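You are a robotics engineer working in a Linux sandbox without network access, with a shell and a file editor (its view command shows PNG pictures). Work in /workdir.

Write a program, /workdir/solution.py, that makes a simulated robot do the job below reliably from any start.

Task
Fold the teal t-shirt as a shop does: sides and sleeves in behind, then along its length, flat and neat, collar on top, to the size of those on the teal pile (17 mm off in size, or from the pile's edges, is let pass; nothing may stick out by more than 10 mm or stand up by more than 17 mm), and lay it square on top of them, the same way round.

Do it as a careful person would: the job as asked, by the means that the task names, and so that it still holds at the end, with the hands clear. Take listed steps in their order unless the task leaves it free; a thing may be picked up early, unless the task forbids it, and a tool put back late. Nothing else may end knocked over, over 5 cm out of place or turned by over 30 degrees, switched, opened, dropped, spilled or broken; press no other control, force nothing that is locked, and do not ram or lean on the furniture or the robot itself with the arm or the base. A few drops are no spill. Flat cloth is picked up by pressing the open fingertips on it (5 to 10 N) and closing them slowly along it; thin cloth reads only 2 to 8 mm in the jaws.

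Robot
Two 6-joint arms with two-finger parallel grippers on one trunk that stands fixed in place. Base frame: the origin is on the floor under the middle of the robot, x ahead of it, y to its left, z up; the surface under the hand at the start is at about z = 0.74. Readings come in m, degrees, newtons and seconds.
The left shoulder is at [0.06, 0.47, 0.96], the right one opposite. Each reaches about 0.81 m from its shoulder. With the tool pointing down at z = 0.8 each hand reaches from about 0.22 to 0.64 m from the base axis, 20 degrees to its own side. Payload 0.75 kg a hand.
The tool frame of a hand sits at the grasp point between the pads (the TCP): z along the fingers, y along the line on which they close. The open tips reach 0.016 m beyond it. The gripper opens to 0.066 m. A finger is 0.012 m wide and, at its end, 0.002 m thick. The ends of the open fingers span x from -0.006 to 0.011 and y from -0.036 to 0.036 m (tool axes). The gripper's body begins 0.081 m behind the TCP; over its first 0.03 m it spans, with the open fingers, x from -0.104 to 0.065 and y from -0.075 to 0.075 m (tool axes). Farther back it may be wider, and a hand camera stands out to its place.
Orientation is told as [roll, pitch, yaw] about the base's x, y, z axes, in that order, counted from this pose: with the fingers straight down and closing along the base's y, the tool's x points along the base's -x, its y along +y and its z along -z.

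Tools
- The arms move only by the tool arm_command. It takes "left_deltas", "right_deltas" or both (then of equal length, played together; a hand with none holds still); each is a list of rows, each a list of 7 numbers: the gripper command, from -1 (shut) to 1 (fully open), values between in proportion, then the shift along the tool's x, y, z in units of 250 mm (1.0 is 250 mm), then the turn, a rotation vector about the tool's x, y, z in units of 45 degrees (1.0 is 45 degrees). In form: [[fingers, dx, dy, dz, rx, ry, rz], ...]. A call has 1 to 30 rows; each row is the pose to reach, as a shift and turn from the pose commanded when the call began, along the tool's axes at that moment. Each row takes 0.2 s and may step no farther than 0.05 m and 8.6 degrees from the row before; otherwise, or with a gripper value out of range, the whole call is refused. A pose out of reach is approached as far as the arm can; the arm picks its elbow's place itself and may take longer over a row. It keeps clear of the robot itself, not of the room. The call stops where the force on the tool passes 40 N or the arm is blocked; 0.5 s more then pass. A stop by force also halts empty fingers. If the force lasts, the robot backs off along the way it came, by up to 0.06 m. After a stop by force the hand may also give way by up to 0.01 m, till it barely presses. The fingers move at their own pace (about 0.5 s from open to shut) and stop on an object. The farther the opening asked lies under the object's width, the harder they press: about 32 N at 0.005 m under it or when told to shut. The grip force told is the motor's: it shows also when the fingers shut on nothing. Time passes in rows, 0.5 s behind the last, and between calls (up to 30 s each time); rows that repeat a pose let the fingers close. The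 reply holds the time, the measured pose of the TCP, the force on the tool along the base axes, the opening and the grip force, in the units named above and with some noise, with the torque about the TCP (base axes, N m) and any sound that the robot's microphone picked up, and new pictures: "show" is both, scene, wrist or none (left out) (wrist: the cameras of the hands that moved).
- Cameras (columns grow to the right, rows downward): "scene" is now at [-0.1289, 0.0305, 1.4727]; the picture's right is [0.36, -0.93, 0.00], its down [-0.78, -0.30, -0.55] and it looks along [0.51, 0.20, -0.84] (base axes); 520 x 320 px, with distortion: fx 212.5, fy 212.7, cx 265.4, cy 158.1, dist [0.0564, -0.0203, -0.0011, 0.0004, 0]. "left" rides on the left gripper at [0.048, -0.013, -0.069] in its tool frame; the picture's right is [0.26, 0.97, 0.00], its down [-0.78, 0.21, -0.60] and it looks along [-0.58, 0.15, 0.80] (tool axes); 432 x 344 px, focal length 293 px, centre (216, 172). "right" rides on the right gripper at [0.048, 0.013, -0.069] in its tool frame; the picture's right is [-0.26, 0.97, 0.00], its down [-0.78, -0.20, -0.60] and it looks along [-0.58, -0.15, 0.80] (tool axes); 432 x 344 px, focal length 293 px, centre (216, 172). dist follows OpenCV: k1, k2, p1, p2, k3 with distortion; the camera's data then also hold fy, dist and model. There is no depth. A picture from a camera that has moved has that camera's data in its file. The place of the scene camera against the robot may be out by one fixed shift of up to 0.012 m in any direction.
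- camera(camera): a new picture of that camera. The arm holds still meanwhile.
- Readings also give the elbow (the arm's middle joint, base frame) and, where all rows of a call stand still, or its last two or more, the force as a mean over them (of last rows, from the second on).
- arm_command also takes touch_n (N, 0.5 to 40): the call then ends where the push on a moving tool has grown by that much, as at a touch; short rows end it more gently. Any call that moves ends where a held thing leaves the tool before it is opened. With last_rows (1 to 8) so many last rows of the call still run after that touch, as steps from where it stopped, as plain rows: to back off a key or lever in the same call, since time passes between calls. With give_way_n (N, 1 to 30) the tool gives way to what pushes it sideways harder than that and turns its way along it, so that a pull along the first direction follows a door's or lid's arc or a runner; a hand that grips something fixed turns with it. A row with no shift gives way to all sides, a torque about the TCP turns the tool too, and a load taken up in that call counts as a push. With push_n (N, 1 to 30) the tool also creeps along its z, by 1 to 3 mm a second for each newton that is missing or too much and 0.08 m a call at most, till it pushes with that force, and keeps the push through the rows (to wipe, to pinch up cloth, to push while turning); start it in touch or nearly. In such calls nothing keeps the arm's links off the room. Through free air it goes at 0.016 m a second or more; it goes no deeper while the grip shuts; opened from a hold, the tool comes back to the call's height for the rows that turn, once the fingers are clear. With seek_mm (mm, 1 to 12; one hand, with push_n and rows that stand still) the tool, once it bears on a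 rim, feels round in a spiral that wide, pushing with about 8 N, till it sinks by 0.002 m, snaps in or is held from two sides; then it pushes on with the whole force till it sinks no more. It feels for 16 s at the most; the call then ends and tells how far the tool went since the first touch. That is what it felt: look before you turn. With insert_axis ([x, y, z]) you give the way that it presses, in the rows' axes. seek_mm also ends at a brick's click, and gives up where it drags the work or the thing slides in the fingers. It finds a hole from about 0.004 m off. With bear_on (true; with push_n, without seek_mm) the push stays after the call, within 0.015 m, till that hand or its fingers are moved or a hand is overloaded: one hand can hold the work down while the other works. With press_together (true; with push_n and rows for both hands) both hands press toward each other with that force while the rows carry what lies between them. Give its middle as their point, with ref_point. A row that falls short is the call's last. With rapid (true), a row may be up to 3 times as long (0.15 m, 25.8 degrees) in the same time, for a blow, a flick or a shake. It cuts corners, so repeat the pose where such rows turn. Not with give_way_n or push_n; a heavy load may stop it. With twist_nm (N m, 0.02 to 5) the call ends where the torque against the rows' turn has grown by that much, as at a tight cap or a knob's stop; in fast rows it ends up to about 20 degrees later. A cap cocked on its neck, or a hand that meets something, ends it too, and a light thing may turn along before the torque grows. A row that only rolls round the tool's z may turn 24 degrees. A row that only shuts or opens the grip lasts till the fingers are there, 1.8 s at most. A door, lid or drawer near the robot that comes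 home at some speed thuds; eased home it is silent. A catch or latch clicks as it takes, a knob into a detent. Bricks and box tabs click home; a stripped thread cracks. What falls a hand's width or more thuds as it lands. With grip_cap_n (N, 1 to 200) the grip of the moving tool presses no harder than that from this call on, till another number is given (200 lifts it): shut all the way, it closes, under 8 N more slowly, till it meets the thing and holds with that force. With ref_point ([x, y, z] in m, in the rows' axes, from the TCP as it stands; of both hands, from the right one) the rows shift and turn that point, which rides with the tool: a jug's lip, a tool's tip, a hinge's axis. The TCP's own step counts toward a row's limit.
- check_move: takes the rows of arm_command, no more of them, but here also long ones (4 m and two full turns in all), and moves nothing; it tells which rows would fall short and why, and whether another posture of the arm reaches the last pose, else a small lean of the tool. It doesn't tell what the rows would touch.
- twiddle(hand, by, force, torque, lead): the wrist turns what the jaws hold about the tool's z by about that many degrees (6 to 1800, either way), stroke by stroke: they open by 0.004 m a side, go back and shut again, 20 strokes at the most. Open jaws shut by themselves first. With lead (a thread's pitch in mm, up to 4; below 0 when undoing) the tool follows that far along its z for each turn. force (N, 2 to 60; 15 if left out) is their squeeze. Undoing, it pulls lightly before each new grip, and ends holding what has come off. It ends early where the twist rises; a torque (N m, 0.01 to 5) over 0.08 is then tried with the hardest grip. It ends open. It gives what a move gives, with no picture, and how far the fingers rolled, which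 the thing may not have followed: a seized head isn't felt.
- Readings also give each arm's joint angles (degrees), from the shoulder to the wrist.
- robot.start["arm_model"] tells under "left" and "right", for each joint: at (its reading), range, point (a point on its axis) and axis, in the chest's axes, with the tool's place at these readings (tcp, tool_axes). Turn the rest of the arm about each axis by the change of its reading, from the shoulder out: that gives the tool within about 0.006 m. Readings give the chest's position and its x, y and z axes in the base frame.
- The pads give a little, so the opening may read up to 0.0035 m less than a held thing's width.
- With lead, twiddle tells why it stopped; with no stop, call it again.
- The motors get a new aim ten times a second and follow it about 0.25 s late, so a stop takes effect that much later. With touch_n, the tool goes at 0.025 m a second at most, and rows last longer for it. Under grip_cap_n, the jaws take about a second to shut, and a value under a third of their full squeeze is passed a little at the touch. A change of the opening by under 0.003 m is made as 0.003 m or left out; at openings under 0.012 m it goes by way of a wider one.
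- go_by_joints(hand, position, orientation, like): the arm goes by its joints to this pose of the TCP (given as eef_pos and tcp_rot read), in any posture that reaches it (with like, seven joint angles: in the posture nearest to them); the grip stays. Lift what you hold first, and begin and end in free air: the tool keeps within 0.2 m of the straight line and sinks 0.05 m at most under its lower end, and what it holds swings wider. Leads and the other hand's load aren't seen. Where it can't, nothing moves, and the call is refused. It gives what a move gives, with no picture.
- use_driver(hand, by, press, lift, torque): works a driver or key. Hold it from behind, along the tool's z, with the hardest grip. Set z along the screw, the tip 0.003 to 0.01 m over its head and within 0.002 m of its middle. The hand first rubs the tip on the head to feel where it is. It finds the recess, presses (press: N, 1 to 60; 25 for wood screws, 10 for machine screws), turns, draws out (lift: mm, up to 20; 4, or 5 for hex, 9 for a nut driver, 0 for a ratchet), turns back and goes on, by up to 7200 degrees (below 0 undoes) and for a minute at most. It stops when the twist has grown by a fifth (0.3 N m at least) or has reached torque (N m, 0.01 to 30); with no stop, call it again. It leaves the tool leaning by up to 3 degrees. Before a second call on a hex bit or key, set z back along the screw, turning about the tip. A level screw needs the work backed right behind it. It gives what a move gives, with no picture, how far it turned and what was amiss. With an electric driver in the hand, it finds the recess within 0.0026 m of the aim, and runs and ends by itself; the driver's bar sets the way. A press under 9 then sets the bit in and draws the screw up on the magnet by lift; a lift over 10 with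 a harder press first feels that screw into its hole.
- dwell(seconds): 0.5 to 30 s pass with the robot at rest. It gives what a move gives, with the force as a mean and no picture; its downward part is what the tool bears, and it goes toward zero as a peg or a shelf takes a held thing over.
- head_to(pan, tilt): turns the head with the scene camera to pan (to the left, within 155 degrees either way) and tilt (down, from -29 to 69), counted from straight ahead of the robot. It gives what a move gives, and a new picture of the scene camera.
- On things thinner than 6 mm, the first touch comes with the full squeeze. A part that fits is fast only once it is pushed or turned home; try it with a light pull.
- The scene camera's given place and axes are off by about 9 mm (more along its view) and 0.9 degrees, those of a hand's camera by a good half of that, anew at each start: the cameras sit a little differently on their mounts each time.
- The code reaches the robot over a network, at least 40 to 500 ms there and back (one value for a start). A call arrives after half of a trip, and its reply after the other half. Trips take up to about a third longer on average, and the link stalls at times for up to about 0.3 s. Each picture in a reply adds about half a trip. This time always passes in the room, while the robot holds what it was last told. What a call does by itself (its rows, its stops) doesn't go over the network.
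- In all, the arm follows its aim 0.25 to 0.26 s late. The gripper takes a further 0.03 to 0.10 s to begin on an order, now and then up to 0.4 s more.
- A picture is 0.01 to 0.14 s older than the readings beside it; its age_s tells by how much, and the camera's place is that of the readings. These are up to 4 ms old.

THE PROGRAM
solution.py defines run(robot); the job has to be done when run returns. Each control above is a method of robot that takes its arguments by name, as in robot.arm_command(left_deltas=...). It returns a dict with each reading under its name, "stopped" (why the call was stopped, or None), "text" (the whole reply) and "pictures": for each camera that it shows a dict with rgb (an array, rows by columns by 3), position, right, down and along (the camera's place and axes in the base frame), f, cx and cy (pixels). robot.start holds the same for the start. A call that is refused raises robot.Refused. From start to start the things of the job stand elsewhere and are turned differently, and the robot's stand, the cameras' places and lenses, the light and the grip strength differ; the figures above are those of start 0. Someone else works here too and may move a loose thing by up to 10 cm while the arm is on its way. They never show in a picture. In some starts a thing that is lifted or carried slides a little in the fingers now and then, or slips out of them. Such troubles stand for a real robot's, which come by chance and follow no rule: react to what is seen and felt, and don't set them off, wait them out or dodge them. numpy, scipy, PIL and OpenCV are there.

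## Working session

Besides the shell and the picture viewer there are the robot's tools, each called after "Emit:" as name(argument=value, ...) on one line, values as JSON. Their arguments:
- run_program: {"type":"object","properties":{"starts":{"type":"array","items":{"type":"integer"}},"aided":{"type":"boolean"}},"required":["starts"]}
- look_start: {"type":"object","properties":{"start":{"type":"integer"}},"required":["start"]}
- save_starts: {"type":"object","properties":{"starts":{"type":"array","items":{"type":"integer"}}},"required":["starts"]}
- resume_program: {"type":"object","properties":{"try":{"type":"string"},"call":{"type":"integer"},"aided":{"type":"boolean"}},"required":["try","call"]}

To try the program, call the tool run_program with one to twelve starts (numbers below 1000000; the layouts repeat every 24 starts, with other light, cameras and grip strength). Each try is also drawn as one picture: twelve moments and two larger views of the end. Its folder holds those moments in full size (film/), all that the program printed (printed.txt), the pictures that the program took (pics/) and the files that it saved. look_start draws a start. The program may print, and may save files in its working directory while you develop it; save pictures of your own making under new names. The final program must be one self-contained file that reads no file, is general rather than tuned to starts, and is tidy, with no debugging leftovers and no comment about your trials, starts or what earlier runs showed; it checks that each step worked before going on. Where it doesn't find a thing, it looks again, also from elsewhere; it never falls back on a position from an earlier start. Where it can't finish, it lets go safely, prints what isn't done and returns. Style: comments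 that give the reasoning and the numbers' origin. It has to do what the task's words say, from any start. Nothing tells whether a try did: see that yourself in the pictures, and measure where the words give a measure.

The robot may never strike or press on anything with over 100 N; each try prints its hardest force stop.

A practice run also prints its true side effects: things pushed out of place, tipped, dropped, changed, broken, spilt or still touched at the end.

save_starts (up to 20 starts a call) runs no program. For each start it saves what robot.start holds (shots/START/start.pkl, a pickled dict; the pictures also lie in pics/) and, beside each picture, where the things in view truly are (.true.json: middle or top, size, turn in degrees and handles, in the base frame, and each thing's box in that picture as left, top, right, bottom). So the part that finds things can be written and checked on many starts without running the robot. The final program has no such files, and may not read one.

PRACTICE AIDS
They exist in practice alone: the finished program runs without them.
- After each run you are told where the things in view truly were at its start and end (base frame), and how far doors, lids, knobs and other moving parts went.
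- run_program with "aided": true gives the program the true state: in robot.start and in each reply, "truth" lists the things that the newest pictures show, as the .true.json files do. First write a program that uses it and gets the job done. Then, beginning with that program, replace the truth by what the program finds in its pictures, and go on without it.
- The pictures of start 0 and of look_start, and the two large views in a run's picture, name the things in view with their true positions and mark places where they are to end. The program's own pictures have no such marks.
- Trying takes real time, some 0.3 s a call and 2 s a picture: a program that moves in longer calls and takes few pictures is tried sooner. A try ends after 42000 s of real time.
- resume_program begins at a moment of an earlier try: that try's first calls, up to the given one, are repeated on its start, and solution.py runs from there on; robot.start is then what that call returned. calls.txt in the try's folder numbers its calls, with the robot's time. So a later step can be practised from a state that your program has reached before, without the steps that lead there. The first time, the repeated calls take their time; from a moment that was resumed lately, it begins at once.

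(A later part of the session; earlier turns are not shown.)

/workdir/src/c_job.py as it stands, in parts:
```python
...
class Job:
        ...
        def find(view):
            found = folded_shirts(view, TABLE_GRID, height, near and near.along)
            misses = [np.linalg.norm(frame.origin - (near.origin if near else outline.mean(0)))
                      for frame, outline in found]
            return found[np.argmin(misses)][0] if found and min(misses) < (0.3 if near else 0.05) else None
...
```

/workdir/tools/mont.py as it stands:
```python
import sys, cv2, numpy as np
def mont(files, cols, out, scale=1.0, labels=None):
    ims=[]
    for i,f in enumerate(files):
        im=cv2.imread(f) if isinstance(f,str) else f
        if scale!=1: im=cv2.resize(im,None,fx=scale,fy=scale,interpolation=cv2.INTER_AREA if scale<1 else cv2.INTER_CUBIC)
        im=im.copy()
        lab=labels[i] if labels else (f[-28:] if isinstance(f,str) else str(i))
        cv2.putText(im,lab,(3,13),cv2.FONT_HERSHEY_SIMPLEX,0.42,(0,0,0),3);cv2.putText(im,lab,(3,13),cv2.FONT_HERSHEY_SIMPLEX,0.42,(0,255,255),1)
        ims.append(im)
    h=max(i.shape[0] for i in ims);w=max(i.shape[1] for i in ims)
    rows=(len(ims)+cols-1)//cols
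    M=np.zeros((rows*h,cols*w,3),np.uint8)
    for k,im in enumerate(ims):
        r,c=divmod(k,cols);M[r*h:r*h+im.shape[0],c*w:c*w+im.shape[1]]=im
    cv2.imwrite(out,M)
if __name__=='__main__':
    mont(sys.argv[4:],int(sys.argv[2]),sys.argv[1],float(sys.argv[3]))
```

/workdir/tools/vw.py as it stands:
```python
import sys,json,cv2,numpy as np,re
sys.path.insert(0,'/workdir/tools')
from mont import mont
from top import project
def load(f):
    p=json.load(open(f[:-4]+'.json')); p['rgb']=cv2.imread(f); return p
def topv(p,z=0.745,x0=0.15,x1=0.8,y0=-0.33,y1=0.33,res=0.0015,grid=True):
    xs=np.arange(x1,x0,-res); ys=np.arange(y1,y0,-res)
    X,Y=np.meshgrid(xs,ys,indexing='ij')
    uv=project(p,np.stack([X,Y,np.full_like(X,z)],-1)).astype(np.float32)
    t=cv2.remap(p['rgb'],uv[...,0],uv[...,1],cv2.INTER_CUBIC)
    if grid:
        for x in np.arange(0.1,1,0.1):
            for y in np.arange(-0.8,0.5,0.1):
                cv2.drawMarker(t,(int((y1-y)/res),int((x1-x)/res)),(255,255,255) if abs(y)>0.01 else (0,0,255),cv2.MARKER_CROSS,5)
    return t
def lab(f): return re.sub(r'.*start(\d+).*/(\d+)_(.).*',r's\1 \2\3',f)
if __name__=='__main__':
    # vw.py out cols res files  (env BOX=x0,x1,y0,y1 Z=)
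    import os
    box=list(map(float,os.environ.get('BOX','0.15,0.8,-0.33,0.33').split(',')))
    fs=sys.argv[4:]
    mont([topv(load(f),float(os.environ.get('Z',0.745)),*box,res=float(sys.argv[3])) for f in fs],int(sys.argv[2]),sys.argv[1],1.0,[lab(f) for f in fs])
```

View /tmp/a.png

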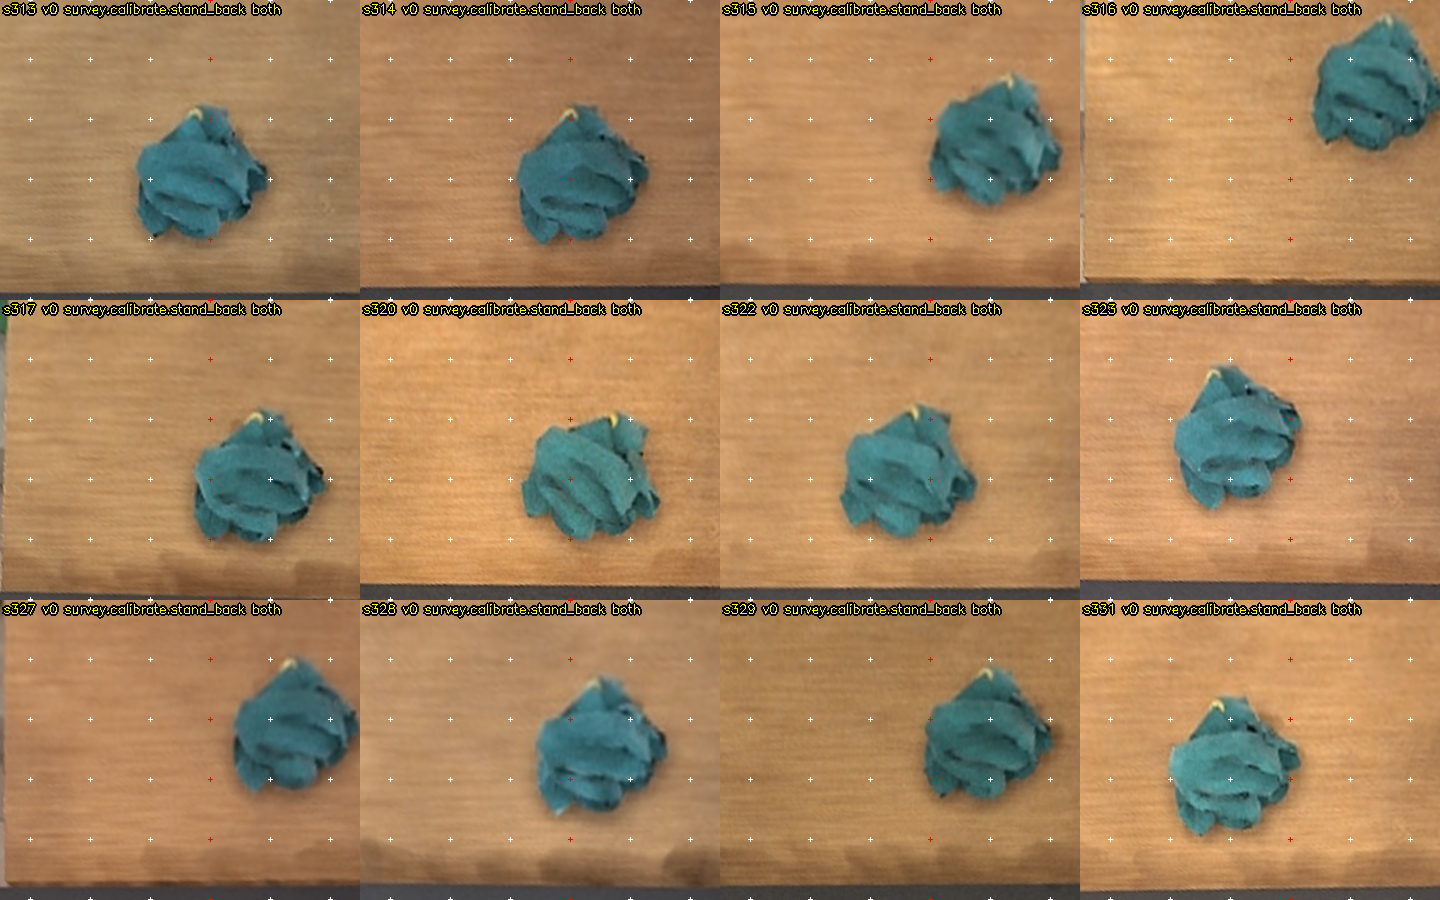

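```bash
cd /workdir && cat > tools/d1.py <<'E'
import sys,re,glob,numpy as np,ast
for run in sys.argv[1:]:
  for d in sorted(glob.glob(f'runs/{run}_start*'),key=lambda d:int(d.split('start')[-1])):
    try: T=open(d+'/log.txt').read()
    except: continue
    B=re.split(r'\n(?=\[\d+\])',T)
    ks=[i for i,b in enumerate(B) if 'spread.pinch!' in b.split('\n')[0]]
    if not ks: continue
    k=ks[0]
    gaps=re.findall(r'gap ([\d.]+)',B[k]); tips=re.findall(r'tip (\[.*?\])',B[k]); F=re.findall(r' F (\[.*?\])',B[k])
    cu=re.findall(r'corner_close_up (\w+) (\[.*?\]) -> (.*)',B[k-3])
    sh=re.search(r'shirt (\[\[.*?\]\])',B[k-3])
    nx=[b for b in B[k+1:k+8] if 'spread.carry' in b.split('\n')[0]]
    g2=re.findall(r'gap ([\d.]+)',nx[0]) if nx else ''
    t2=[ast.literal_eval(t) for t in re.findall(r'tip (\[.*?\])',nx[0])] if nx else None
    end=T.find('fold_far_side')
    m=re.findall(r'MISHAP \w+ (.*)',T[:end if end>0 else None]); hf=re.findall(r'half_folded -> (\w+)',T)
    print(d[5:],int(d.split('start')[-1])%24,'gaps',[round(float(g)*1000,1) for g in gaps],[round(float(g)*1000,1) for g in g2],'span',round(1000*(t2[0][1]-t2[1][1])) if t2 else '', ''.join(h[0] for h in hf), m[:2])
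E
python3 tools/d1.py $(ls runs | cut -d_ -f1 | sort -u | awk '$1>=60')
```

```text
064_start120 0 gaps [3.7, 4.0] [3.7, 4.0] span 422  []
064_start121 1 gaps [2.6, 3.0] [2.6, 3.0] span 431  []
064_start123 3 gaps [3.4, 3.8] [3.2, 3.8] span 426  ['the cloth does not come into the fingers']
064_start125 5 gaps [3.5, 2.7] [3.2, 2.7] span 431  []
064_start128 8 gaps [3.6, 3.7] [3.6, 3.6] span 427  ['move was cut short', 'the cloth slipped out of the fingers']
064_start131 11 gaps [4.0, 2.6] [4.0, 2.6] span 427  []
064_start134 14 gaps [3.6, 2.9] [3.6, 2.9] span 429  []
064_start135 15 gaps [4.3, 2.4] [4.2, 2.1] span 426  []
064_start136 16 gaps [4.2, 1.8] [4.2, 1.8] span 426  []
064_start137 17 gaps [3.0, 2.6] [3.0, 2.6] span 421  ['move was cut short', 'the shirt did not come open']
064_start138 18 gaps [3.2, 2.0] [3.2, 2.0] span 426  []
064_start139 19 gaps [3.2, 2.0] [3.2, 2.0] span 425  []
065_start144 0 gaps [11.2, 8.3] [2.9, 3.6] span 430  []
065_start145 1 gaps [2.7, 3.4] [2.7, 3.2] span 434  ['the cloth does not come into the fingers']
065_start146 2 gaps [2.4, 1.8] [2.4, 1.8] span 427  []
065_start147 3 gaps [2.8, 3.9] [2.8, 3.9] span 425  ['the cloth does not come into the fingers']
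065_start148 4 gaps [3.6, 3.1] [3.6, 3.1] span 425  []
065_start149 5 gaps [4.0, 2.9] [3.4, 2.9] span 429  []
065_start150 6 gaps [2.9, 3.8] [2.9, 3.8] span 422  []
065_start151 7 gaps [2.8, 3.7] [2.8, 3.7] span 427  []
065_start152 8 gaps [4.1, 3.9] [3.9, 3.9] span 425  ['the cloth does not come into the fingers']
065_start153 9 gaps [3.2, 3.8] [2.9, 3.8] span 423  []
065_start154 10 gaps [3.2, 3.5] [3.2, 3.5] span 424  []
065_start155 11 gaps [3.6, 2.4] [3.6, 2.4] span 429  []
069_start156 12 gaps [3.6, 3.9] [3.6, 3.9] span 422  []
069_start157 13 gaps [3.2, 3.2] [2.9, 1.9] span 423  []
069_start158 14 gaps [1.6, 2.6] [1.6, 2.1] span 423  []
069_start159 15 gaps [3.4, 2.8] [3.4, 2.8] span 425  []
069_start160 16 gaps [4.1, 2.0] [3.7, 2.0] span 424  []
069_start161 17 gaps [3.2, 2.7] [3.1, 2.7] span 426  []
069_start162 18 gaps [3.7, 2.7] [3.7, 2.7] span 424  []
069_start163 19 gaps [3.5, 2.6] [3.5, 2.6] span 425  []
069_start168 0 gaps [3.2, 3.8] [2.8, 3.8] span 426  []
069_start169 1 gaps [3.7, 3.8] [3.0, 3.8] span 405  ['the shirt did not come open', 'the shirt did not come open']
069_start170 2 gaps [3.8, 2.7] [3.2, 2.7] span 420  []
069_start171 3 gaps [3.2, 3.2] [3.2, 3.2] span 424  []
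073_start172 4 gaps [5.2, 3.1] [4.9, 3.1] span 428 T []
073_start173 5 gaps [3.5, 2.0] [3.5, 2.0] span 432 FFFFF ['the shirt does not come to lie flat']
073_start174 6 gaps [3.7, 1.9] [3.7, 1.9] span 426 T []
073_start175 7 gaps [3.0, 3.8] [3.0, 3.8] span 432 T []
073_start176 8 gaps [3.0, 3.0] [3.0, 3.0] span 426 T []
073_start177 9 gaps [3.5, 3.2] [3.2, 3.2] span 422 T []
073_start178 10 gaps [3.2, 2.8] [3.2, 2.8] span 424 T []
073_start179 11 gaps [4.9, 2.1] [4.7, 2.1] span 431 T []
073_start180 12 gaps [3.5, 3.3] [3.3, 3.3] span 420 T []
073_start181 13 gaps [3.6, 3.0] [3.4, 2.9] span 427 T []
073_start182 14 gaps [3.5, 2.2] [3.5, 2.2] span 425 T []
073_start183 15 gaps [2.9, 1.4] [2.9, 1.4] span 424 T []
084_start184 16 gaps [3.5, 2.4] [3.2, 2.4] span 430 T []
084_start185 17 gaps [3.6, 1.8] [3.2, 1.8] span 424 T []
084_start186 18 gaps [3.5, 2.0] [3.1, 2.0] span 430 T []
084_start187 19 gaps [3.5, 2.3] [3.2, 2.3] span 430 T []
084_start192 0 gaps [3.3, 3.6] [3.3, 3.6] span 423 T []
084_start193 1 gaps [2.6, 3.3] [2.6, 3.3] span 426 T []
084_start194 2 gaps [2.6, 1.7] [2.5, 1.6] span 433 T []
084_start195 3 gaps [2.8, 3.4] [2.8, 3.4] span 423 T []
084_start196 4 gaps [4.4, 3.3] [4.1, 3.3] span 425 T []
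084_start197 5 gaps [3.0, 1.9] [3.0, 1.9] span 434 T []
084_start198 6 gaps [3.2, 2.6] [3.0, 2.4] span 425 T []
084_start199 7 gaps [3.5, 3.9] [3.2, 3.7] span 426 T []
086_start200 8 gaps [3.5, 2.9] [3.5, 2.9] span 427 FFT []
086_start201 9 gaps [2.6, 3.5] [2.6, 3.5] span 426 T []
086_start202 10 gaps [3.0, 3.0] [2.9, 3.0] span 424 T []
086_start203 11 gaps [4.2, 2.1] [4.2, 2.1] span 426 T []
086_start204 12 gaps [2.8, 3.6] [2.8, 3.4] span 422 T []
086_start205 13 gaps [3.0, 2.4] [2.8, 2.4] span 426 T []
086_start206 14 gaps [3.1, 2.0] [3.1, 2.0] span 432 T []
086_start207 15 gaps [4.0, 1.9] [4.0, 1.9] span 425 FFFFF ['the cloth does not come into the fingers', 'the shirt does not come to lie flat']
086_start208 16 gaps [3.8, 1.9] [3.6, 1.9] span 426 T []
086_start209 17 gaps [3.4, 1.8] [3.3, 1.8] span 431 T []
086_start210 18 gaps [3.0, 2.2] [3.0, 2.2] span 428 T []
086_start211 19 gaps [3.4, 2.2] [3.4, 2.2] span 429 T []
087_start216 0 gaps [2.0, 3.1] [2.0, 3.1] span 429 T []
087_start217 1 gaps [2.5, 2.5] [2.5, 2.5] span 429 T []
087_start218 2 gaps [3.2, 1.8] [2.9, 1.8] span 427 T []
087_start219 3 gaps [3.4, 2.9] [3.4, 2.9] span 426 T []
087_start224 8 gaps [3.4, 3.2] [3.2, 2.9] span 425 T []
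087_start225 9 gaps [3.1, 3.4] [3.1, 3.4] span 423 FFT []
087_start227 11 gaps [4.3, 7.5] [4.0, 1.8] span 427 T []
087_start228 12 gaps [3.4, 3.6] [3.4, 3.6] span 423 FFT []
087_start230 14 gaps [3.2, 2.5] [3.2, 2.5] span 432 T []
087_start231 15 gaps [3.3, 0.0] [3.0, 2.1] span 421 T []
087_start234 18 gaps [3.1, 1.9] [3.1, 1.9] span 427 T []
087_start235 19 gaps [4.6, 2.7] [4.6, 2.7] span 424 T []
088_start242 2 gaps [3.0, 1.9] [2.6, 1.9] span 425 T []
088_start243 3 gaps [3.1, 3.1] [3.1, 3.1] span 425 T []
088_start245 5 gaps [3.5, 1.9] [3.5, 1.9] span 432 T []
088_start248 8 gaps [3.2, 3.2] [3.2, 3.2] span 429 T []
088_start249 9 gaps [3.2, 3.8] [3.2, 3.8] span 424 T []
088_start251 11 gaps [3.7, 2.0] [3.7, 2.0] span 426 T []
088_start252 12 gaps [3.4, 3.4] [3.4, 3.4] span 426 T []
088_start253 13 gaps [4.3, 2.9] [4.1, 2.9] span 426 T []
088_start254 14 gaps [3.3, 1.7] [3.3, 1.7] span 434 T []
088_start255 15 gaps [3.8, 1.9] [3.8, 1.9] span 425 T []
088_start256 16 gaps [3.2, 1.7] [2.9, 1.7] span 430 T []
088_start257 17 gaps [3.0, 2.0] [3.0, 2.0] span 427 T []
089_start264 0 gaps [3.4, 3.2] [3.2, 3.2] span 420 T []
089_start265 1 gaps [9.7, 7.8] [3.5, 2.3] span 431 T []
089_start268 4 gaps [3.6, 3.2] [3.4, 3.0] span 430 T []
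089_start270 6 gaps [4.0, 2.0] [4.0, 2.0] span 424 T []
089_start271 7 gaps [2.9, 3.8] [2.9, 3.6] span 431 T []
089_start276 12 gaps [3.8, 3.5] [3.8, 3.5] span 423 T []
089_start278 14 gaps [3.7, 1.9] [3.7, 1.9] span 437 T ['a corner is not where it was seen']
089_start279 15 gaps [2.9, 1.8] [2.9, 1.8] span 422 T []
089_start280 16 gaps [2.8, 1.8] [2.4, 1.8] span 431 T []
089_start281 17 gaps [3.3, 1.8] [3.3, 1.8] span 424 T []
089_start282 18 gaps [3.0, 1.9] [3.0, 1.9] span 433 T []
089_start283 19 gaps [3.4, 2.7] [3.4, 2.7] span 425 T []
095_start288 0 gaps [3.4, 3.2] [3.4, 3.2] span 420 T []
095_start289 1 gaps [3.1, 2.6] [2.2, 2.6] span 430 T ['the cloth does not come into the fingers']
095_start290 2 gaps [2.6, 1.6] [2.2, 1.6] span 424 T []
095_start291 3 gaps [3.7, 3.1] [3.4, 3.1] span 422 T []
095_start292 4 gaps [5.2, 3.9] [5.2, 3.9] span 432 T []
095_start293 5 gaps [3.9, 3.1] [3.9, 2.9] span 431 T []
095_start295 7 gaps [3.0, 3.3] [3.0, 3.3] span 423 T []
095_start297 9 gaps [3.1, 3.1] [3.1, 3.1] span 426 T []
095_start299 11 gaps [4.3, 2.2] [4.3, 2.2] span 427 T []
095_start303 15 gaps [3.8, 1.8] [3.8, 1.8] span 421 T []
095_start305 17 gaps [2.9, 1.8] [2.5, 1.8] span 425 T ['the cloth does not come into the fingers', 'the cloth does not come into the fingers']
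095_start307 19 gaps [3.0, 2.4] [3.0, 2.4] span 426 FFT []
096_start313 1 gaps [4.0, 3.2] [4.0, 3.2] span 427 T []
096_start314 2 gaps [2.6, 1.9] [2.6, 1.9] span 421 FFT []
096_start315 3 gaps [3.3, 3.0] [3.3, 3.0] span 425 T []
096_start316 4 gaps [3.9, 3.5] [3.9, 3.5] span 425 FFT []
096_start317 5 gaps [3.2, 2.0] [3.0, 2.0] span 434 T []
096_start320 8 gaps [3.2, 3.8] [3.0, 3.8] span 426 T []
096_start322 10 gaps [3.2, 3.0] [3.2, 3.0] span 426 T []
096_start323 11 gaps [4.6, 2.1] [4.6, 0.0] span 432  ['the cloth slipped out of the fingers', 'the cloth slipped out of the fingers']
096_start327 15 gaps [3.2, 1.8] [3.2, 1.8] span 380  ['the hands hold more than the sleeves', 'the hands hold more than the sleeves']
096_start328 16 gaps [3.4, 1.7] [3.4, 1.7] span 431 T []
096_start329 17 gaps [10.8, 9.5] [3.5, 1.1] span 430 T []
096_start331 19 gaps [4.2, 2.2] [4.2, 2.2] span 427 T []
```

```bash
cd /workdir && python3 tools/pics.py /tmp/a.png 4 0.85 096 'l:spread.pinch both:0,l:spread.pinch!:0,r:spread.pinch both:0,r:spread.pinch!:0' 323,327,313,320
```

```text
(no output)
```

View /tmp/a.png

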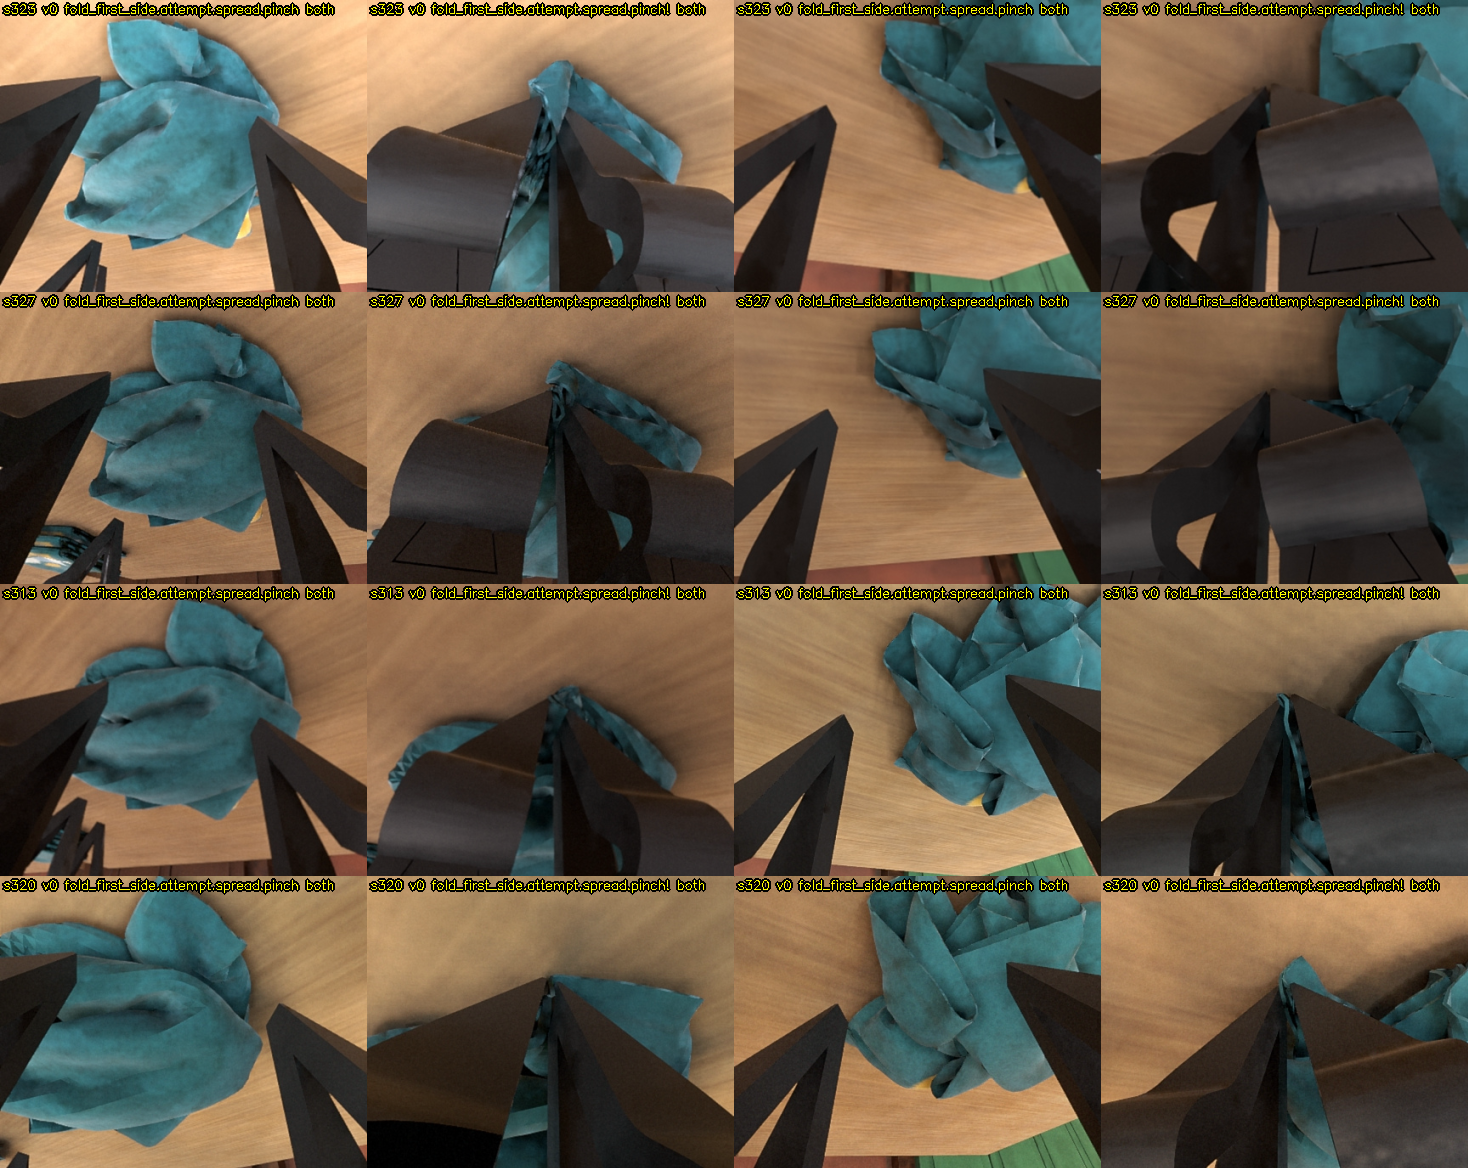

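```bash
cd /workdir && sed -n 30,58p runs/096_start323/log.txt | cut -c1-250; echo; sed -n 30,58p runs/096_start327/log.txt | cut -c1-250; cat > tools/d2.py <<'E'
import sys,re,glob,numpy as np,ast
rows=[]
for run in sys.argv[1:]:
  for d in sorted(glob.glob(f'runs/{run}_start*'),key=lambda d:int(d.split('start')[-1])):
    try: T=open(d+'/log.txt').read()
    except: continue
    B=re.split(r'\n(?=\[\d+\])',T)
    ks=[i for i,b in enumerate(B) if 'spread.pinch!' in b.split('\n')[0]]
    if not ks: continue
    k=ks[0]
    nx=[b for b in B[k+1:k+8] if 'spread.carry' in b.split('\n')[0]]
    if not nx: continue
    g2=[round(float(g)*1000,1) for g in re.findall(r'gap ([\d.]+)',nx[0])]
    t2=np.array([ast.literal_eval(t) for t in re.findall(r'tip (\[.*?\])',nx[0])])
    sh=re.search(r'shirt (\[\[.*?\]\]) (\[.*?\])',nx[0])
    if not sh: continue
    C=np.array(ast.literal_eval(sh.group(1))+[ast.literal_eval(sh.group(2))])
    hf=''.join(h[0] for h in re.findall(r'half_folded -> (\w+)',T))
    rows.append((int(d.split('start')[-1])%24,d[5:],g2,round(1000*(t2[0][1]-t2[1][1])),[np.round(1000*np.linalg.norm(C-t,axis=1)).astype(int).tolist() for t in t2],hf))
for r in sorted(rows): print(*r)
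E
python3 tools/d2.py 069 073 084 086 087 088 089 095 096
```

```text
     right tip [0.3007, -0.453, 1.1139] [1.4, -25.1, 19.4] err [1, -3, -6] F [-0.8, -0.1, -1.7] gap 0.0655  
     shirt [[0.381, 0.069, 0.742], [0.44, -0.001, 0.742], [0.478, -0.015, 0.741], [0.375, 0.136, 0.741]] [0.546, 0.094, 0.742] 0.813
  > folded -> F(0.354,-0.388,7.5)
HOME F(0.354,-0.388,7.5)
SLABS start [(0.354, -0.384, 8.0), (0.36, -0.385, 9.0), (0.365, -0.379, 6.0)]
  > folded -> F(0.354,-0.388,7.5)
[9] fold_first_side.attempt.spread.pinch both t=19.8 real=14  
     left tip [0.3668, 0.131, 0.8084] [-0.1, -13.7, -48.2] err [1, 2, 1] F [-0.4, 1.0, -0.7] gap 0.0659  
     right tip [0.4739, -0.0169, 0.8091] [0.0, -13.5, 46.1] err [0, -2, 2] F [-2.8, -2.9, 0.2] gap 0.0655  
     shirt [[0.381, 0.069, 0.742], [0.44, -0.001, 0.742], [0.478, -0.015, 0.741], [0.375, 0.136, 0.741]] [0.546, 0.094, 0.742] 0.813
  > corner_close_up left [0.3504, 0.138] -> [0.3524 0.1247]
  > corner_close_up right [0.477, -0.0285] -> [ 0.4758 -0.027 ]
[10] fold_first_side.attempt.spread.pinch both t=21.2 real=23  
     left tip [0.3675, 0.1148, 0.7641] [0.1, -13.9, -48.6] err [2, 0, 1] F [-0.3, 0.9, 1.5] gap 0.055  
     right tip [0.4747, -0.0119, 0.7693] [0.2, -14.3, 46.3] err [4, 1, 7] F [0.5, 0.5, 1.3] gap 0.0456  
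     shirt [[0.381, 0.069, 0.742], [0.44, -0.001, 0.742], [0.478, -0.015, 0.741], [0.375, 0.136, 0.741]] [0.546, 0.094, 0.742] 0.812
[11] fold_first_side.attempt.spread.pinch both t=22.0 real=34  
     left tip [0.3688, 0.1132, 0.7548] [0.1, -14.6, -48.6] err [4, -4, 5] F [-0.1, -0.9, 0.3] gap 0.055  
     right tip [0.4726, -0.0141, 0.7519] [0.2, -14.3, 46.3] err [5, 2, 7] F [0.5, 0.7, 0.6] gap 0.0456  
     shirt [[0.381, 0.069, 0.742], [0.441, 0.001, 0.741], [0.479, -0.015, 0.741], [0.375, 0.136, 0.741]] [0.546, 0.094, 0.742] 0.812
[12] fold_first_side.attempt.spread.pinch! both t=30.1 real=167  
     left tip [0.3701, 0.1105, 0.7472] [-0.4, -14.9, -48.6] err [5, -7, -2] F [-0.7, 0.5, 6.5] gap 0.0046  
     right tip [0.472, -0.0106, 0.7421] [0.1, -14.6, 46.6] err [5, 6, -2] F [-1.0, -1.7, 6.9] gap 0.0021  
     shirt [[0.38, 0.069, 0.742], [0.442, 0.002, 0.741], [0.478, -0.008, 0.74], [0.366, 0.127, 0.741]] [0.546, 0.096, 0.742] 0.809
[13] fold_first_side.attempt.spread.carry both t=33.3 real=220 stopped in row 11 (right hand): the held thing left the tool; the commanded pose is now the measured one 
     left tip [0.4606, 0.2162, 1.1506] [-0.4, -48.6, -49.6] err [3, 0, -9] F [1.4, -1.8, 0.8] gap 0.0046  
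     right tip [0.4611, -0.2156, 1.1536] [1.2, -49.3, 49.0] err [3, 0, -6] F [2.0, 0.9, 1.9] gap 0.0  
     shirt [[0.431, 0.236, 0.984], [0.403, 0.227, 0.979], [0.576, 0.214, 0.894], [0.457, 0.222, 1.137]] [0.428, 0.283, 0.98] 1.176
MISHAP carry the cloth slipped out of the fingers

     right tip [0.3, -0.4531, 1.1123] [1.2, -25.0, 19.4] err [0, -3, -8] F [0.1, -0.9, -1.0] gap 0.066  
     shirt [[0.409, -0.13, 0.742], [0.448, -0.214, 0.742], [0.481, -0.237, 0.741], [0.42, -0.064, 0.741]] [0.575, -0.15, 0.742] 0.813
  > folded -> F(0.571,-0.617,-22.4)
HOME F(0.571,-0.617,-22.4)
SLABS start []
  > folded -> F(0.571,-0.617,-22.4)
[9] fold_first_side.attempt.spread.pinch both t=23.0 real=16  
     left tip [0.3943, -0.0719, 0.8094] [0.1, -17.6, -58.9] err [1, 4, 2] F [-0.9, 3.2, 0.0] gap 0.066  
     right tip [0.4724, -0.2352, 0.809] [0.2, -13.9, 28.0] err [-1, -2, 2] F [-0.8, -1.0, 0.8] gap 0.066  
     shirt [[0.409, -0.13, 0.742], [0.448, -0.214, 0.742], [0.481, -0.237, 0.741], [0.42, -0.064, 0.741]] [0.575, -0.15, 0.742] 0.813
  > corner_close_up left [0.3795, -0.065] -> [ 0.3863 -0.0786]
  > corner_close_up right [0.474, -0.2471] -> [ 0.4788 -0.2518]
[10] fold_first_side.attempt.spread.pinch both t=24.2 real=20  
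     left tip [0.4038, -0.0898, 0.7691] [0.4, -24.2, -59.2] err [6, 1, 7] F [0.7, -0.5, 0.4] gap 0.055  
     right tip [0.4764, -0.2334, 0.768] [0.3, -14.1, 28.3] err [-1, 3, 6] F [0.0, 0.4, 0.4] gap 0.046  
     shirt [[0.409, -0.131, 0.742], [0.448, -0.214, 0.742], [0.481, -0.237, 0.741], [0.42, -0.064, 0.741]] [0.575, -0.15, 0.742] 0.812
[11] fold_first_side.attempt.spread.pinch both t=25.3 real=35  
     left tip [0.3981, -0.0866, 0.7484] [0.3, -22.2, -58.9] err [5, 2, 4] F [-1.6, 4.6, 2.8] gap 0.055  
     right tip [0.4796, -0.2357, 0.753] [0.2, -14.6, 28.2] err [3, 6, 7] F [-0.2, 0.6, 1.2] gap 0.046  
     shirt [[0.409, -0.13, 0.742], [0.449, -0.213, 0.742], [0.481, -0.237, 0.741], [0.42, -0.065, 0.74]] [0.575, -0.15, 0.742] 0.812
[12] fold_first_side.attempt.spread.pinch! both t=33.8 real=177  
     left tip [0.4027, -0.0947, 0.7473] [0.3, -23.4, -59.0] err [10, -7, 3] F [-0.1, 2.3, 7.2] gap 0.0032  
     right tip [0.4811, -0.2403, 0.7407] [0.4, -14.3, 27.9] err [5, 2, -5] F [-3.4, -2.7, 6.2] gap 0.0018  
     shirt [[0.407, -0.133, 0.742], [0.448, -0.215, 0.742], [0.495, -0.241, 0.741], [0.405, -0.084, 0.74]] [0.575, -0.149, 0.742] 0.809
[13] fold_first_side.attempt.spread.carry both t=37.3 real=227  
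     left tip [0.4469, 0.19, 1.1487] [-2.4, -49.0, -51.3] err [-11, -26, -11] F [2.1, -10.3, 1.2] gap 0.0032  
     right tip [0.4457, -0.1897, 1.1498] [1.2, -49.3, 52.2] err [-12, 26, -10] F [1.1, 10.1, 0.1] gap 0.0018  
     shirt [[0.412, 0.111, 0.991], [0.408, 0.066, 0.997], [0.456, -0.181, 1.145], [0.446, 0.192, 1.137]] [0.469, 0.012, 0.999] 1.174
MISHAP spread the hands hold more than the sleeves
0 069_start168 [2.8, 3.8] 426 [[267, 436, 430, 39, 260], [478, 293, 5, 414, 241]] 
0 084_start192 [3.3, 3.6] 423 [[260, 429, 429, 56, 252], [468, 280, 16, 419, 236]] T
0 087_start216 [2.0, 3.1] 429 [[258, 428, 429, 67, 253], [470, 277, 4, 455, 237]] T
0 089_start264 [3.2, 3.2] 420 [[255, 414, 423, 43, 229], [476, 279, 10, 415, 239]] T
0 095_start288 [3.4, 3.2] 420 [[256, 415, 426, 57, 240], [465, 279, 14, 409, 237]] T
1 069_start169 [3.0, 3.8] 405 [[308, 381, 402, 67, 263], [130, 40, 5, 430, 242]] 
1 084_start193 [2.6, 3.3] 426 [[257, 426, 426, 45, 249], [487, 308, 3, 427, 240]] T
1 087_start217 [2.5, 2.5] 429 [[263, 358, 425, 58, 254], [480, 315, 7, 426, 249]] T
1 089_start265 [3.5, 2.3] 431 [[252, 389, 426, 17, 242], [496, 323, 6, 416, 252]] T
1 095_start289 [2.2, 2.6] 430 [[259, 416, 431, 53, 251], [486, 311, 2, 433, 245]] T
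1 096_start313 [4.0, 3.2] 427 [[253, 420, 428, 44, 238], [490, 306, 4, 413, 244]] T
2 069_start170 [3.2, 2.7] 420 [[269, 409, 419, 53, 253], [472, 275, 15, 442, 243]] 
2 084_start194 [2.5, 1.6] 433 [[272, 367, 430, 55, 256], [423, 233, 16, 453, 256]] T
2 087_start218 [2.9, 1.8] 427 [[264, 407, 421, 51, 253], [495, 324, 15, 436, 251]] T
2 088_start242 [2.6, 1.9] 425 [[261, 421, 415, 51, 255], [483, 321, 17, 450, 254]] T
2 095_start290 [2.2, 1.6] 424 [[264, 388, 414, 48, 247], [485, 273, 17, 424, 258]] T
2 096_start314 [2.6, 1.9] 421 [[272, 342, 412, 56, 262], [439, 271, 16, 444, 251]] FFT
3 069_start171 [3.2, 3.2] 424 [[255, 415, 432, 51, 237], [472, 286, 10, 392, 237]] 
3 084_start195 [2.8, 3.4] 423 [[253, 415, 427, 50, 233], [479, 288, 6, 421, 239]] T
3 087_start219 [3.4, 2.9] 426 [[253, 419, 428, 53, 239], [476, 284, 3, 427, 242]] T
3 088_start243 [3.1, 3.1] 425 [[257, 403, 426, 60, 245], [471, 270, 2, 431, 239]] T
3 095_start291 [3.4, 3.1] 422 [[256, 369, 425, 49, 233], [478, 256, 3, 427, 242]] T
3 096_start315 [3.3, 3.0] 425 [[255, 423, 428, 52, 243], [479, 293, 4, 422, 240]] T
4 073_start172 [4.9, 3.1] 428 [[265, 429, 434, 6, 236], [482, 299, 20, 426, 250]] T
4 084_start196 [4.1, 3.3] 425 [[270, 434, 435, 9, 238], [476, 289, 22, 427, 240]] T
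4 089_start268 [3.4, 3.0] 430 [[270, 437, 435, 7, 246], [478, 303, 20, 425, 251]] T
4 095_start292 [5.2, 3.9] 432 [[264, 435, 441, 11, 242], [480, 299, 19, 424, 249]] T
4 096_start316 [3.9, 3.5] 425 [[276, 434, 432, 9, 231], [477, 297, 16, 427, 247]] FFT
5 073_start173 [3.5, 2.0] 432 [[261, 397, 424, 45, 242], [488, 275, 10, 450, 250]] FFFFF
5 084_start197 [3.0, 1.9] 434 [[261, 427, 423, 52, 240], [496, 310, 12, 429, 253]] T
5 088_start245 [3.5, 1.9] 432 [[261, 386, 425, 50, 241], [483, 276, 13, 433, 251]] T
5 095_start293 [3.9, 2.9] 431 [[262, 389, 427, 57, 251], [483, 255, 4, 447, 247]] T
5 096_start317 [3.0, 2.0] 434 [[266, 399, 423, 52, 246], [487, 299, 12, 461, 254]] T
6 073_start174 [3.7, 1.9] 426 [[269, 412, 424, 67, 254], [491, 292, 19, 443, 251]] T
6 084_start198 [3.0, 2.4] 425 [[263, 418, 423, 59, 244], [476, 286, 14, 422, 245]] T
6 089_start270 [4.0, 2.0] 424 [[266, 401, 419, 36, 241], [489, 273, 13, 421, 254]] T
7 073_start175 [3.0, 3.8] 432 [[266, 425, 436, 68, 254], [460, 292, 9, 426, 242]] T
7 084_start199 [3.2, 3.7] 426 [[262, 420, 429, 69, 243], [478, 291, 7, 431, 244]] T
7 089_start271 [2.9, 3.6] 431 [[262, 426, 435, 67, 252], [478, 290, 7, 454, 243]] T
7 095_start295 [3.0, 3.3] 423 [[262, 420, 426, 52, 235], [475, 287, 9, 398, 245]] T
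8 073_start176 [3.0, 3.0] 426 [[273, 435, 427, 80, 262], [458, 288, 7, 440, 241]] T
8 086_start200 [3.5, 2.9] 427 [[264, 426, 428, 75, 248], [475, 282, 6, 438, 241]] FFT
8 087_start224 [3.2, 2.9] 425 [[263, 426, 427, 66, 249], [462, 273, 5, 425, 236]] T
8 088_start248 [3.2, 3.2] 429 [[261, 425, 431, 73, 249], [479, 284, 6, 425, 240]] T
8 096_start320 [3.0, 3.8] 426 [[276, 430, 429, 83, 268], [468, 295, 7, 450, 238]] T
9 073_start177 [3.2, 3.2] 422 [[259, 420, 421, 59, 240], [476, 291, 2, 414, 242]] T
9 086_start201 [2.6, 3.5] 426 [[258, 419, 425, 67, 240], [478, 288, 2, 420, 245]] T
9 087_start225 [3.1, 3.4] 423 [[257, 419, 419, 70, 240], [477, 284, 5, 419, 242]] FFT
9 088_start249 [3.2, 3.8] 424 [[260, 422, 423, 62, 240], [476, 285, 5, 419, 246]] T
9 095_start297 [3.1, 3.1] 426 [[260, 418, 424, 65, 236], [483, 289, 4, 417, 247]] T
10 073_start178 [3.2, 2.8] 424 [[263, 419, 423, 53, 234], [481, 292, 10, 410, 245]] T
10 086_start202 [2.9, 3.0] 424 [[262, 419, 426, 56, 247], [481, 293, 9, 412, 242]] T
10 096_start322 [3.2, 3.0] 426 [[259, 419, 428, 56, 237], [487, 294, 5, 417, 246]] T
11 073_start179 [4.7, 2.1] 431 [[275, 429, 430, 9, 230], [503, 320, 12, 439, 253]] T
11 086_start203 [4.2, 2.1] 426 [[269, 427, 417, 10, 224], [505, 321, 18, 434, 262]] T
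11 087_start227 [4.0, 1.8] 427 [[271, 430, 418, 9, 226], [503, 320, 17, 434, 261]] T
11 088_start251 [3.7, 2.0] 426 [[276, 435, 422, 7, 232], [497, 324, 13, 432, 251]] T
11 095_start299 [4.3, 2.2] 427 [[269, 430, 424, 8, 224], [505, 323, 14, 434, 258]] T
11 096_start323 [4.6, 0.0] 432 [[170, 181, 281, 15, 186], [483, 479, 515, 438, 529]] 
12 069_start156 [3.6, 3.9] 422 [[252, 419, 428, 42, 240], [477, 290, 9, 425, 235]] 
12 073_start180 [3.3, 3.3] 420 [[259, 415, 424, 17, 223], [478, 285, 5, 424, 241]] T
12 086_start204 [2.8, 3.4] 422 [[251, 408, 424, 42, 223], [475, 285, 3, 415, 241]] T
12 087_start228 [3.4, 3.6] 423 [[250, 404, 427, 16, 224], [478, 285, 6, 428, 239]] FFT
12 088_start252 [3.4, 3.4] 426 [[249, 401, 428, 43, 229], [487, 293, 2, 422, 246]] T
12 089_start276 [3.8, 3.5] 423 [[253, 410, 426, 43, 228], [477, 287, 4, 422, 241]] T
13 069_start157 [2.9, 1.9] 423 [[267, 417, 433, 46, 246], [473, 304, 24, 439, 253]] 
13 073_start181 [3.4, 2.9] 427 [[253, 363, 427, 47, 234], [490, 260, 1, 427, 249]] T
13 086_start205 [2.8, 2.4] 426 [[260, 398, 416, 45, 243], [492, 307, 14, 440, 250]] T
13 088_start253 [4.1, 2.9] 426 [[257, 416, 432, 44, 227], [493, 302, 10, 400, 247]] T
14 069_start158 [1.6, 2.1] 423 [[282, 353, 425, 78, 273], [256, 117, 23, 451, 255]] 
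14 073_start182 [3.5, 2.2] 425 [[284, 450, 423, 24, 257], [483, 311, 11, 427, 244]] T
14 086_start206 [3.1, 2.0] 432 [[273, 393, 429, 26, 249], [474, 296, 12, 433, 247]] T
14 087_start230 [3.2, 2.5] 432 [[280, 444, 429, 25, 254], [483, 311, 3, 437, 247]] T
14 088_start254 [3.3, 1.7] 434 [[273, 340, 429, 37, 260], [422, 245, 15, 411, 262]] T
14 089_start278 [3.7, 1.9] 437 [[283, 423, 437, 25, 262], [479, 283, 11, 428, 243]] T
15 069_start159 [3.4, 2.8] 425 [[259, 425, 423, 19, 247], [471, 285, 13, 419, 230]] 
15 073_start183 [2.9, 1.4] 424 [[266, 428, 429, 56, 252], [486, 323, 13, 446, 258]] T
15 086_start207 [4.0, 1.9] 425 [[264, 432, 424, 12, 247], [497, 319, 17, 425, 257]] FFFFF
15 087_start231 [3.0, 2.1] 421 [[270, 414, 428, 45, 249], [480, 290, 11, 436, 257]] T
15 088_start255 [3.8, 1.9] 425 [[261, 394, 428, 4, 233], [485, 269, 17, 425, 259]] T
15 089_start279 [2.9, 1.8] 422 [[264, 410, 424, 41, 249], [485, 288, 19, 434, 255]] T
15 095_start303 [3.8, 1.8] 421 [[266, 431, 420, 49, 249], [502, 333, 21, 428, 257]] T
15 096_start327 [3.2, 1.8] 380 [[180, 200, 371, 12, 234], [342, 300, 14, 382, 253]] 
16 069_start160 [3.7, 2.0] 424 [[262, 404, 412, 50, 237], [472, 267, 15, 421, 251]] 
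16 084_start184 [3.2, 2.4] 430 [[265, 429, 428, 58, 245], [476, 294, 13, 407, 244]] T
16 086_start208 [3.6, 1.9] 426 [[258, 396, 416, 44, 233], [491, 287, 15, 422, 259]] T
16 088_start256 [2.9, 1.7] 430 [[263, 419, 422, 57, 246], [506, 338, 13, 439, 257]] T
16 089_start280 [2.4, 1.8] 431 [[262, 393, 426, 56, 246], [489, 276, 14, 419, 259]] T
16 096_start328 [3.4, 1.7] 431 [[261, 356, 425, 58, 240], [466, 272, 13, 410, 252]] T
17 069_start161 [3.1, 2.7] 426 [[262, 406, 426, 52, 246], [489, 314, 10, 445, 244]] 
17 084_start185 [3.2, 1.8] 424 [[270, 372, 414, 62, 247], [481, 311, 15, 429, 256]] T
17 086_start209 [3.3, 1.8] 431 [[261, 408, 422, 58, 242], [506, 338, 17, 430, 260]] T
17 088_start257 [3.0, 2.0] 427 [[262, 398, 423, 55, 240], [488, 268, 8, 423, 250]] T
17 089_start281 [3.3, 1.8] 424 [[268, 345, 417, 52, 242], [456, 285, 16, 423, 260]] T
17 095_start305 [2.5, 1.8] 425 [[269, 343, 417, 64, 245], [433, 251, 15, 398, 259]] T
17 096_start329 [3.5, 1.1] 430 [[270, 360, 418, 62, 250], [463, 294, 18, 453, 257]] T
18 069_start162 [3.7, 2.7] 424 [[271, 430, 425, 53, 256], [483, 304, 3, 422, 246]] 
18 084_start186 [3.1, 2.0] 430 [[272, 417, 429, 49, 254], [487, 279, 11, 425, 240]] T
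18 086_start210 [3.0, 2.2] 428 [[272, 431, 422, 44, 251], [505, 331, 14, 433, 258]] T
18 087_start234 [3.1, 1.9] 427 [[272, 391, 419, 45, 250], [482, 246, 16, 427, 264]] T
18 089_start282 [3.0, 1.9] 433 [[271, 403, 421, 56, 254], [485, 268, 16, 453, 262]] T
19 069_start163 [3.5, 2.6] 425 [[258, 417, 436, 19, 236], [483, 303, 28, 408, 248]] 
19 084_start187 [3.2, 2.3] 430 [[268, 432, 430, 8, 229], [495, 316, 4, 428, 251]] T
19 086_start211 [3.4, 2.2] 429 [[256, 381, 425, 16, 233], [497, 290, 10, 422, 253]] T
19 087_start235 [4.6, 2.7] 424 [[262, 418, 426, 8, 233], [494, 319, 6, 419, 250]] T
19 089_start283 [3.4, 2.7] 425 [[254, 392, 426, 14, 243], [492, 324, 4, 416, 246]] T
19 095_start307 [3.0, 2.4] 426 [[260, 395, 424, 15, 240], [495, 321, 4, 420, 250]] FFT
19 096_start331 [4.2, 2.2] 427 [[255, 394, 426, 16, 236], [494, 318, 2, 421, 250]] T
```

```bash
cd /workdir && BOX=0.18,0.8,-0.4,0.4 python3 tools/pics.py /tmp/a.png 4 0.9 096 'top:stand_back:1,top:stand_back:2,top:stand_back:3,top:spread.let_go' 327; sed -n 82,90p runs/096_start327/log.txt | cut -c1-250;  sed -n 114,134p runs/096_start327/log.txt | cut -c1-250; sed -n 82,90p runs/096_start323/log.txt | cut -c1-250; ls runs/096_start327/film
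```

```text
[19] fold_first_side.attempt.spread.pinch! both t=61.5 real=526  
     left tip [0.3048, -0.0906, 0.748] [-0.1, -13.5, -67.9] err [-2, -3, -11] F [-0.7, 2.5, 7.3] gap 0.0062  
     right tip [0.5018, -0.2551, 0.7427] [-0.1, -14.4, 25.8] err [3, 7, -13] F [-2.1, 0.5, 6.0] gap 0.007  
     shirt [[0.358, -0.004, 0.747], [0.346, -0.031, 0.742], [0.496, -0.264, 0.749], [0.372, -0.08, 0.779]] [0.492, -0.1, 0.742] 0.818
[20] fold_first_side.attempt.spread.carry both t=65.4 real=584  
     left tip [0.4506, 0.2008, 1.1465] [-2.1, -49.3, -50.3] err [-7, -15, -14] F [1.7, -6.2, 1.4] gap 0.005  
     right tip [0.4555, -0.2033, 1.1488] [1.1, -48.9, 50.5] err [-2, 13, -11] F [2.5, 6.8, 0.5] gap 0.004  
     shirt [[0.443, 0.228, 1.047], [0.442, 0.141, 1.091], [0.453, -0.215, 1.155], [0.446, 0.186, 1.007]] [0.466, -0.042, 1.016] 1.211
MISHAP spread the hands hold more than the sleeves
[26] fold_first_side.attempt.spread.pinch! both t=97.6 real=913  
     left tip [0.2765, -0.0227, 0.7444] [-0.1, -14.3, -66.7] err [4, -3, -15] F [0.5, 3.0, 7.9] gap 0.0032  
     right tip [0.4945, -0.2768, 0.7434] [0.0, -14.1, 22.9] err [3, 1, -12] F [-0.8, 0.3, 7.0] gap 0.0028  
     shirt [[0.276, -0.003, 0.762], [0.302, -0.086, 0.745], [0.505, -0.284, 0.765], [0.319, 0.003, 0.741]] [0.485, -0.162, 0.742] 0.805
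[27] fold_first_side.attempt.spread.carry both t=101.1 real=953  
     left tip [0.4609, 0.2119, 1.1492] [-0.5, -48.8, -50.2] err [3, -4, -11] F [2.0, -2.3, 0.3] gap 0.0028  
     right tip [0.4621, -0.2166, 1.1506] [0.6, -48.9, 49.5] err [4, -1, -9] F [2.4, 1.2, 0.5] gap 0.0026  
     shirt [[0.449, 0.232, 1.159], [0.434, 0.052, 1.005], [0.523, -0.194, 1.169], [0.446, 0.047, 0.9]] [0.49, -0.175, 1.032] 1.179
[28] fold_first_side.attempt.spread.carry both t=103.2 real=974  
     left tip [0.4554, 0.2102, 1.1432] [-1.6, -47.8, -49.3] err [-3, -6, -17] F [0.6, -1.4, -1.0] gap 0.0028  
     right tip [0.4608, -0.2151, 1.1434] [1.4, -48.0, 49.1] err [3, 1, -17] F [-0.7, 1.0, -1.5] gap 0.0026  
     shirt [[0.443, 0.23, 1.153], [0.421, 0.032, 0.973], [0.519, -0.184, 1.154], [0.429, 0.045, 0.892]] [0.485, -0.173, 1.024] 1.172
[29] fold_first_side.attempt.spread.carry both t=107.2 real=1012  
     left tip [0.4127, 0.289, 0.7459] [-1.3, -14.3, -65.0] err [-3, -2, -11] F [2.0, -1.5, -1.3] gap 0.0028  
     right tip [0.3089, -0.1339, 0.7583] [-0.1, -15.1, 35.1] err [7, -1, 1] F [0.2, 1.0, 1.1] gap 0.0024  
     shirt [[0.411, 0.305, 0.766], [0.493, 0.077, 0.742], [0.372, -0.124, 0.781], [0.602, 0.058, 0.745]] [0.42, -0.129, 0.742] 0.797
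[30] fold_first_side.attempt.spread.let_go.stand_back both t=111.2 real=1033  
     left tip [0.2997, 0.4493, 1.1096] [-0.8, -23.6, -20.5] err [0, -1, -10] F [0.5, -0.4, -1.2] gap 0.066  
     right tip [0.2987, -0.4535, 1.1101] [0.4, -23.8, 19.5] err [-1, -4, -10] F [-1.0, -0.1, -0.8] gap 0.066  
     shirt [[0.413, 0.309, 0.759], [0.492, 0.077, 0.742], [0.37, -0.118, 0.782], [0.602, 0.058, 0.745]] [0.42, -0.129, 0.742] 0.794
  > folded -> F(0.571,-0.617,-22.5)
[19] fold_first_side.attempt.spread.pinch! both t=54.9 real=464  
     left tip [0.3285, 0.1049, 0.7478] [0.1, -13.9, -52.7] err [4, -1, -2] F [-3.9, 5.9, 5.2] gap 0.0069  
     right tip [0.3909, 0.0107, 0.7452] [-0.5, -14.8, 53.7] err [22, -4, -1] F [0.6, -7.2, 6.7] gap 0.0021  
     shirt [[0.379, 0.097, 0.754], [0.378, 0.048, 0.741], [0.486, 0.205, 0.741], [0.344, 0.112, 0.758]] [0.383, 0.109, 0.744] 0.816
[20] fold_first_side.attempt.spread.carry both t=58.0 real=507 stopped in row 11 (right hand): the held thing left the tool; the commanded pose is now the measured one 
     left tip [0.4593, 0.216, 1.1541] [-0.2, -49.5, -49.8] err [1, 0, -6] F [1.8, -1.4, 0.4] gap 0.005  
     right tip [0.4546, -0.2023, 1.1495] [0.5, -48.9, 51.7] err [-3, 14, -11] F [2.9, 1.6, 0.6] gap 0.0  
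     shirt [[0.509, 0.303, 0.995], [0.419, 0.307, 0.903], [0.455, 0.3, 0.814], [0.467, 0.221, 1.163]] [0.557, 0.273, 0.988] 1.188
MISHAP carry the cloth slipped out of the fingers
00_0s.png
01_9s.png
02_25s.png
03_52s.png
04_85s.png
05_115s.png
06_147s.png
07_173s.png
08_194s.png
09_229s.png
10_282s.png
11_293s.png
```

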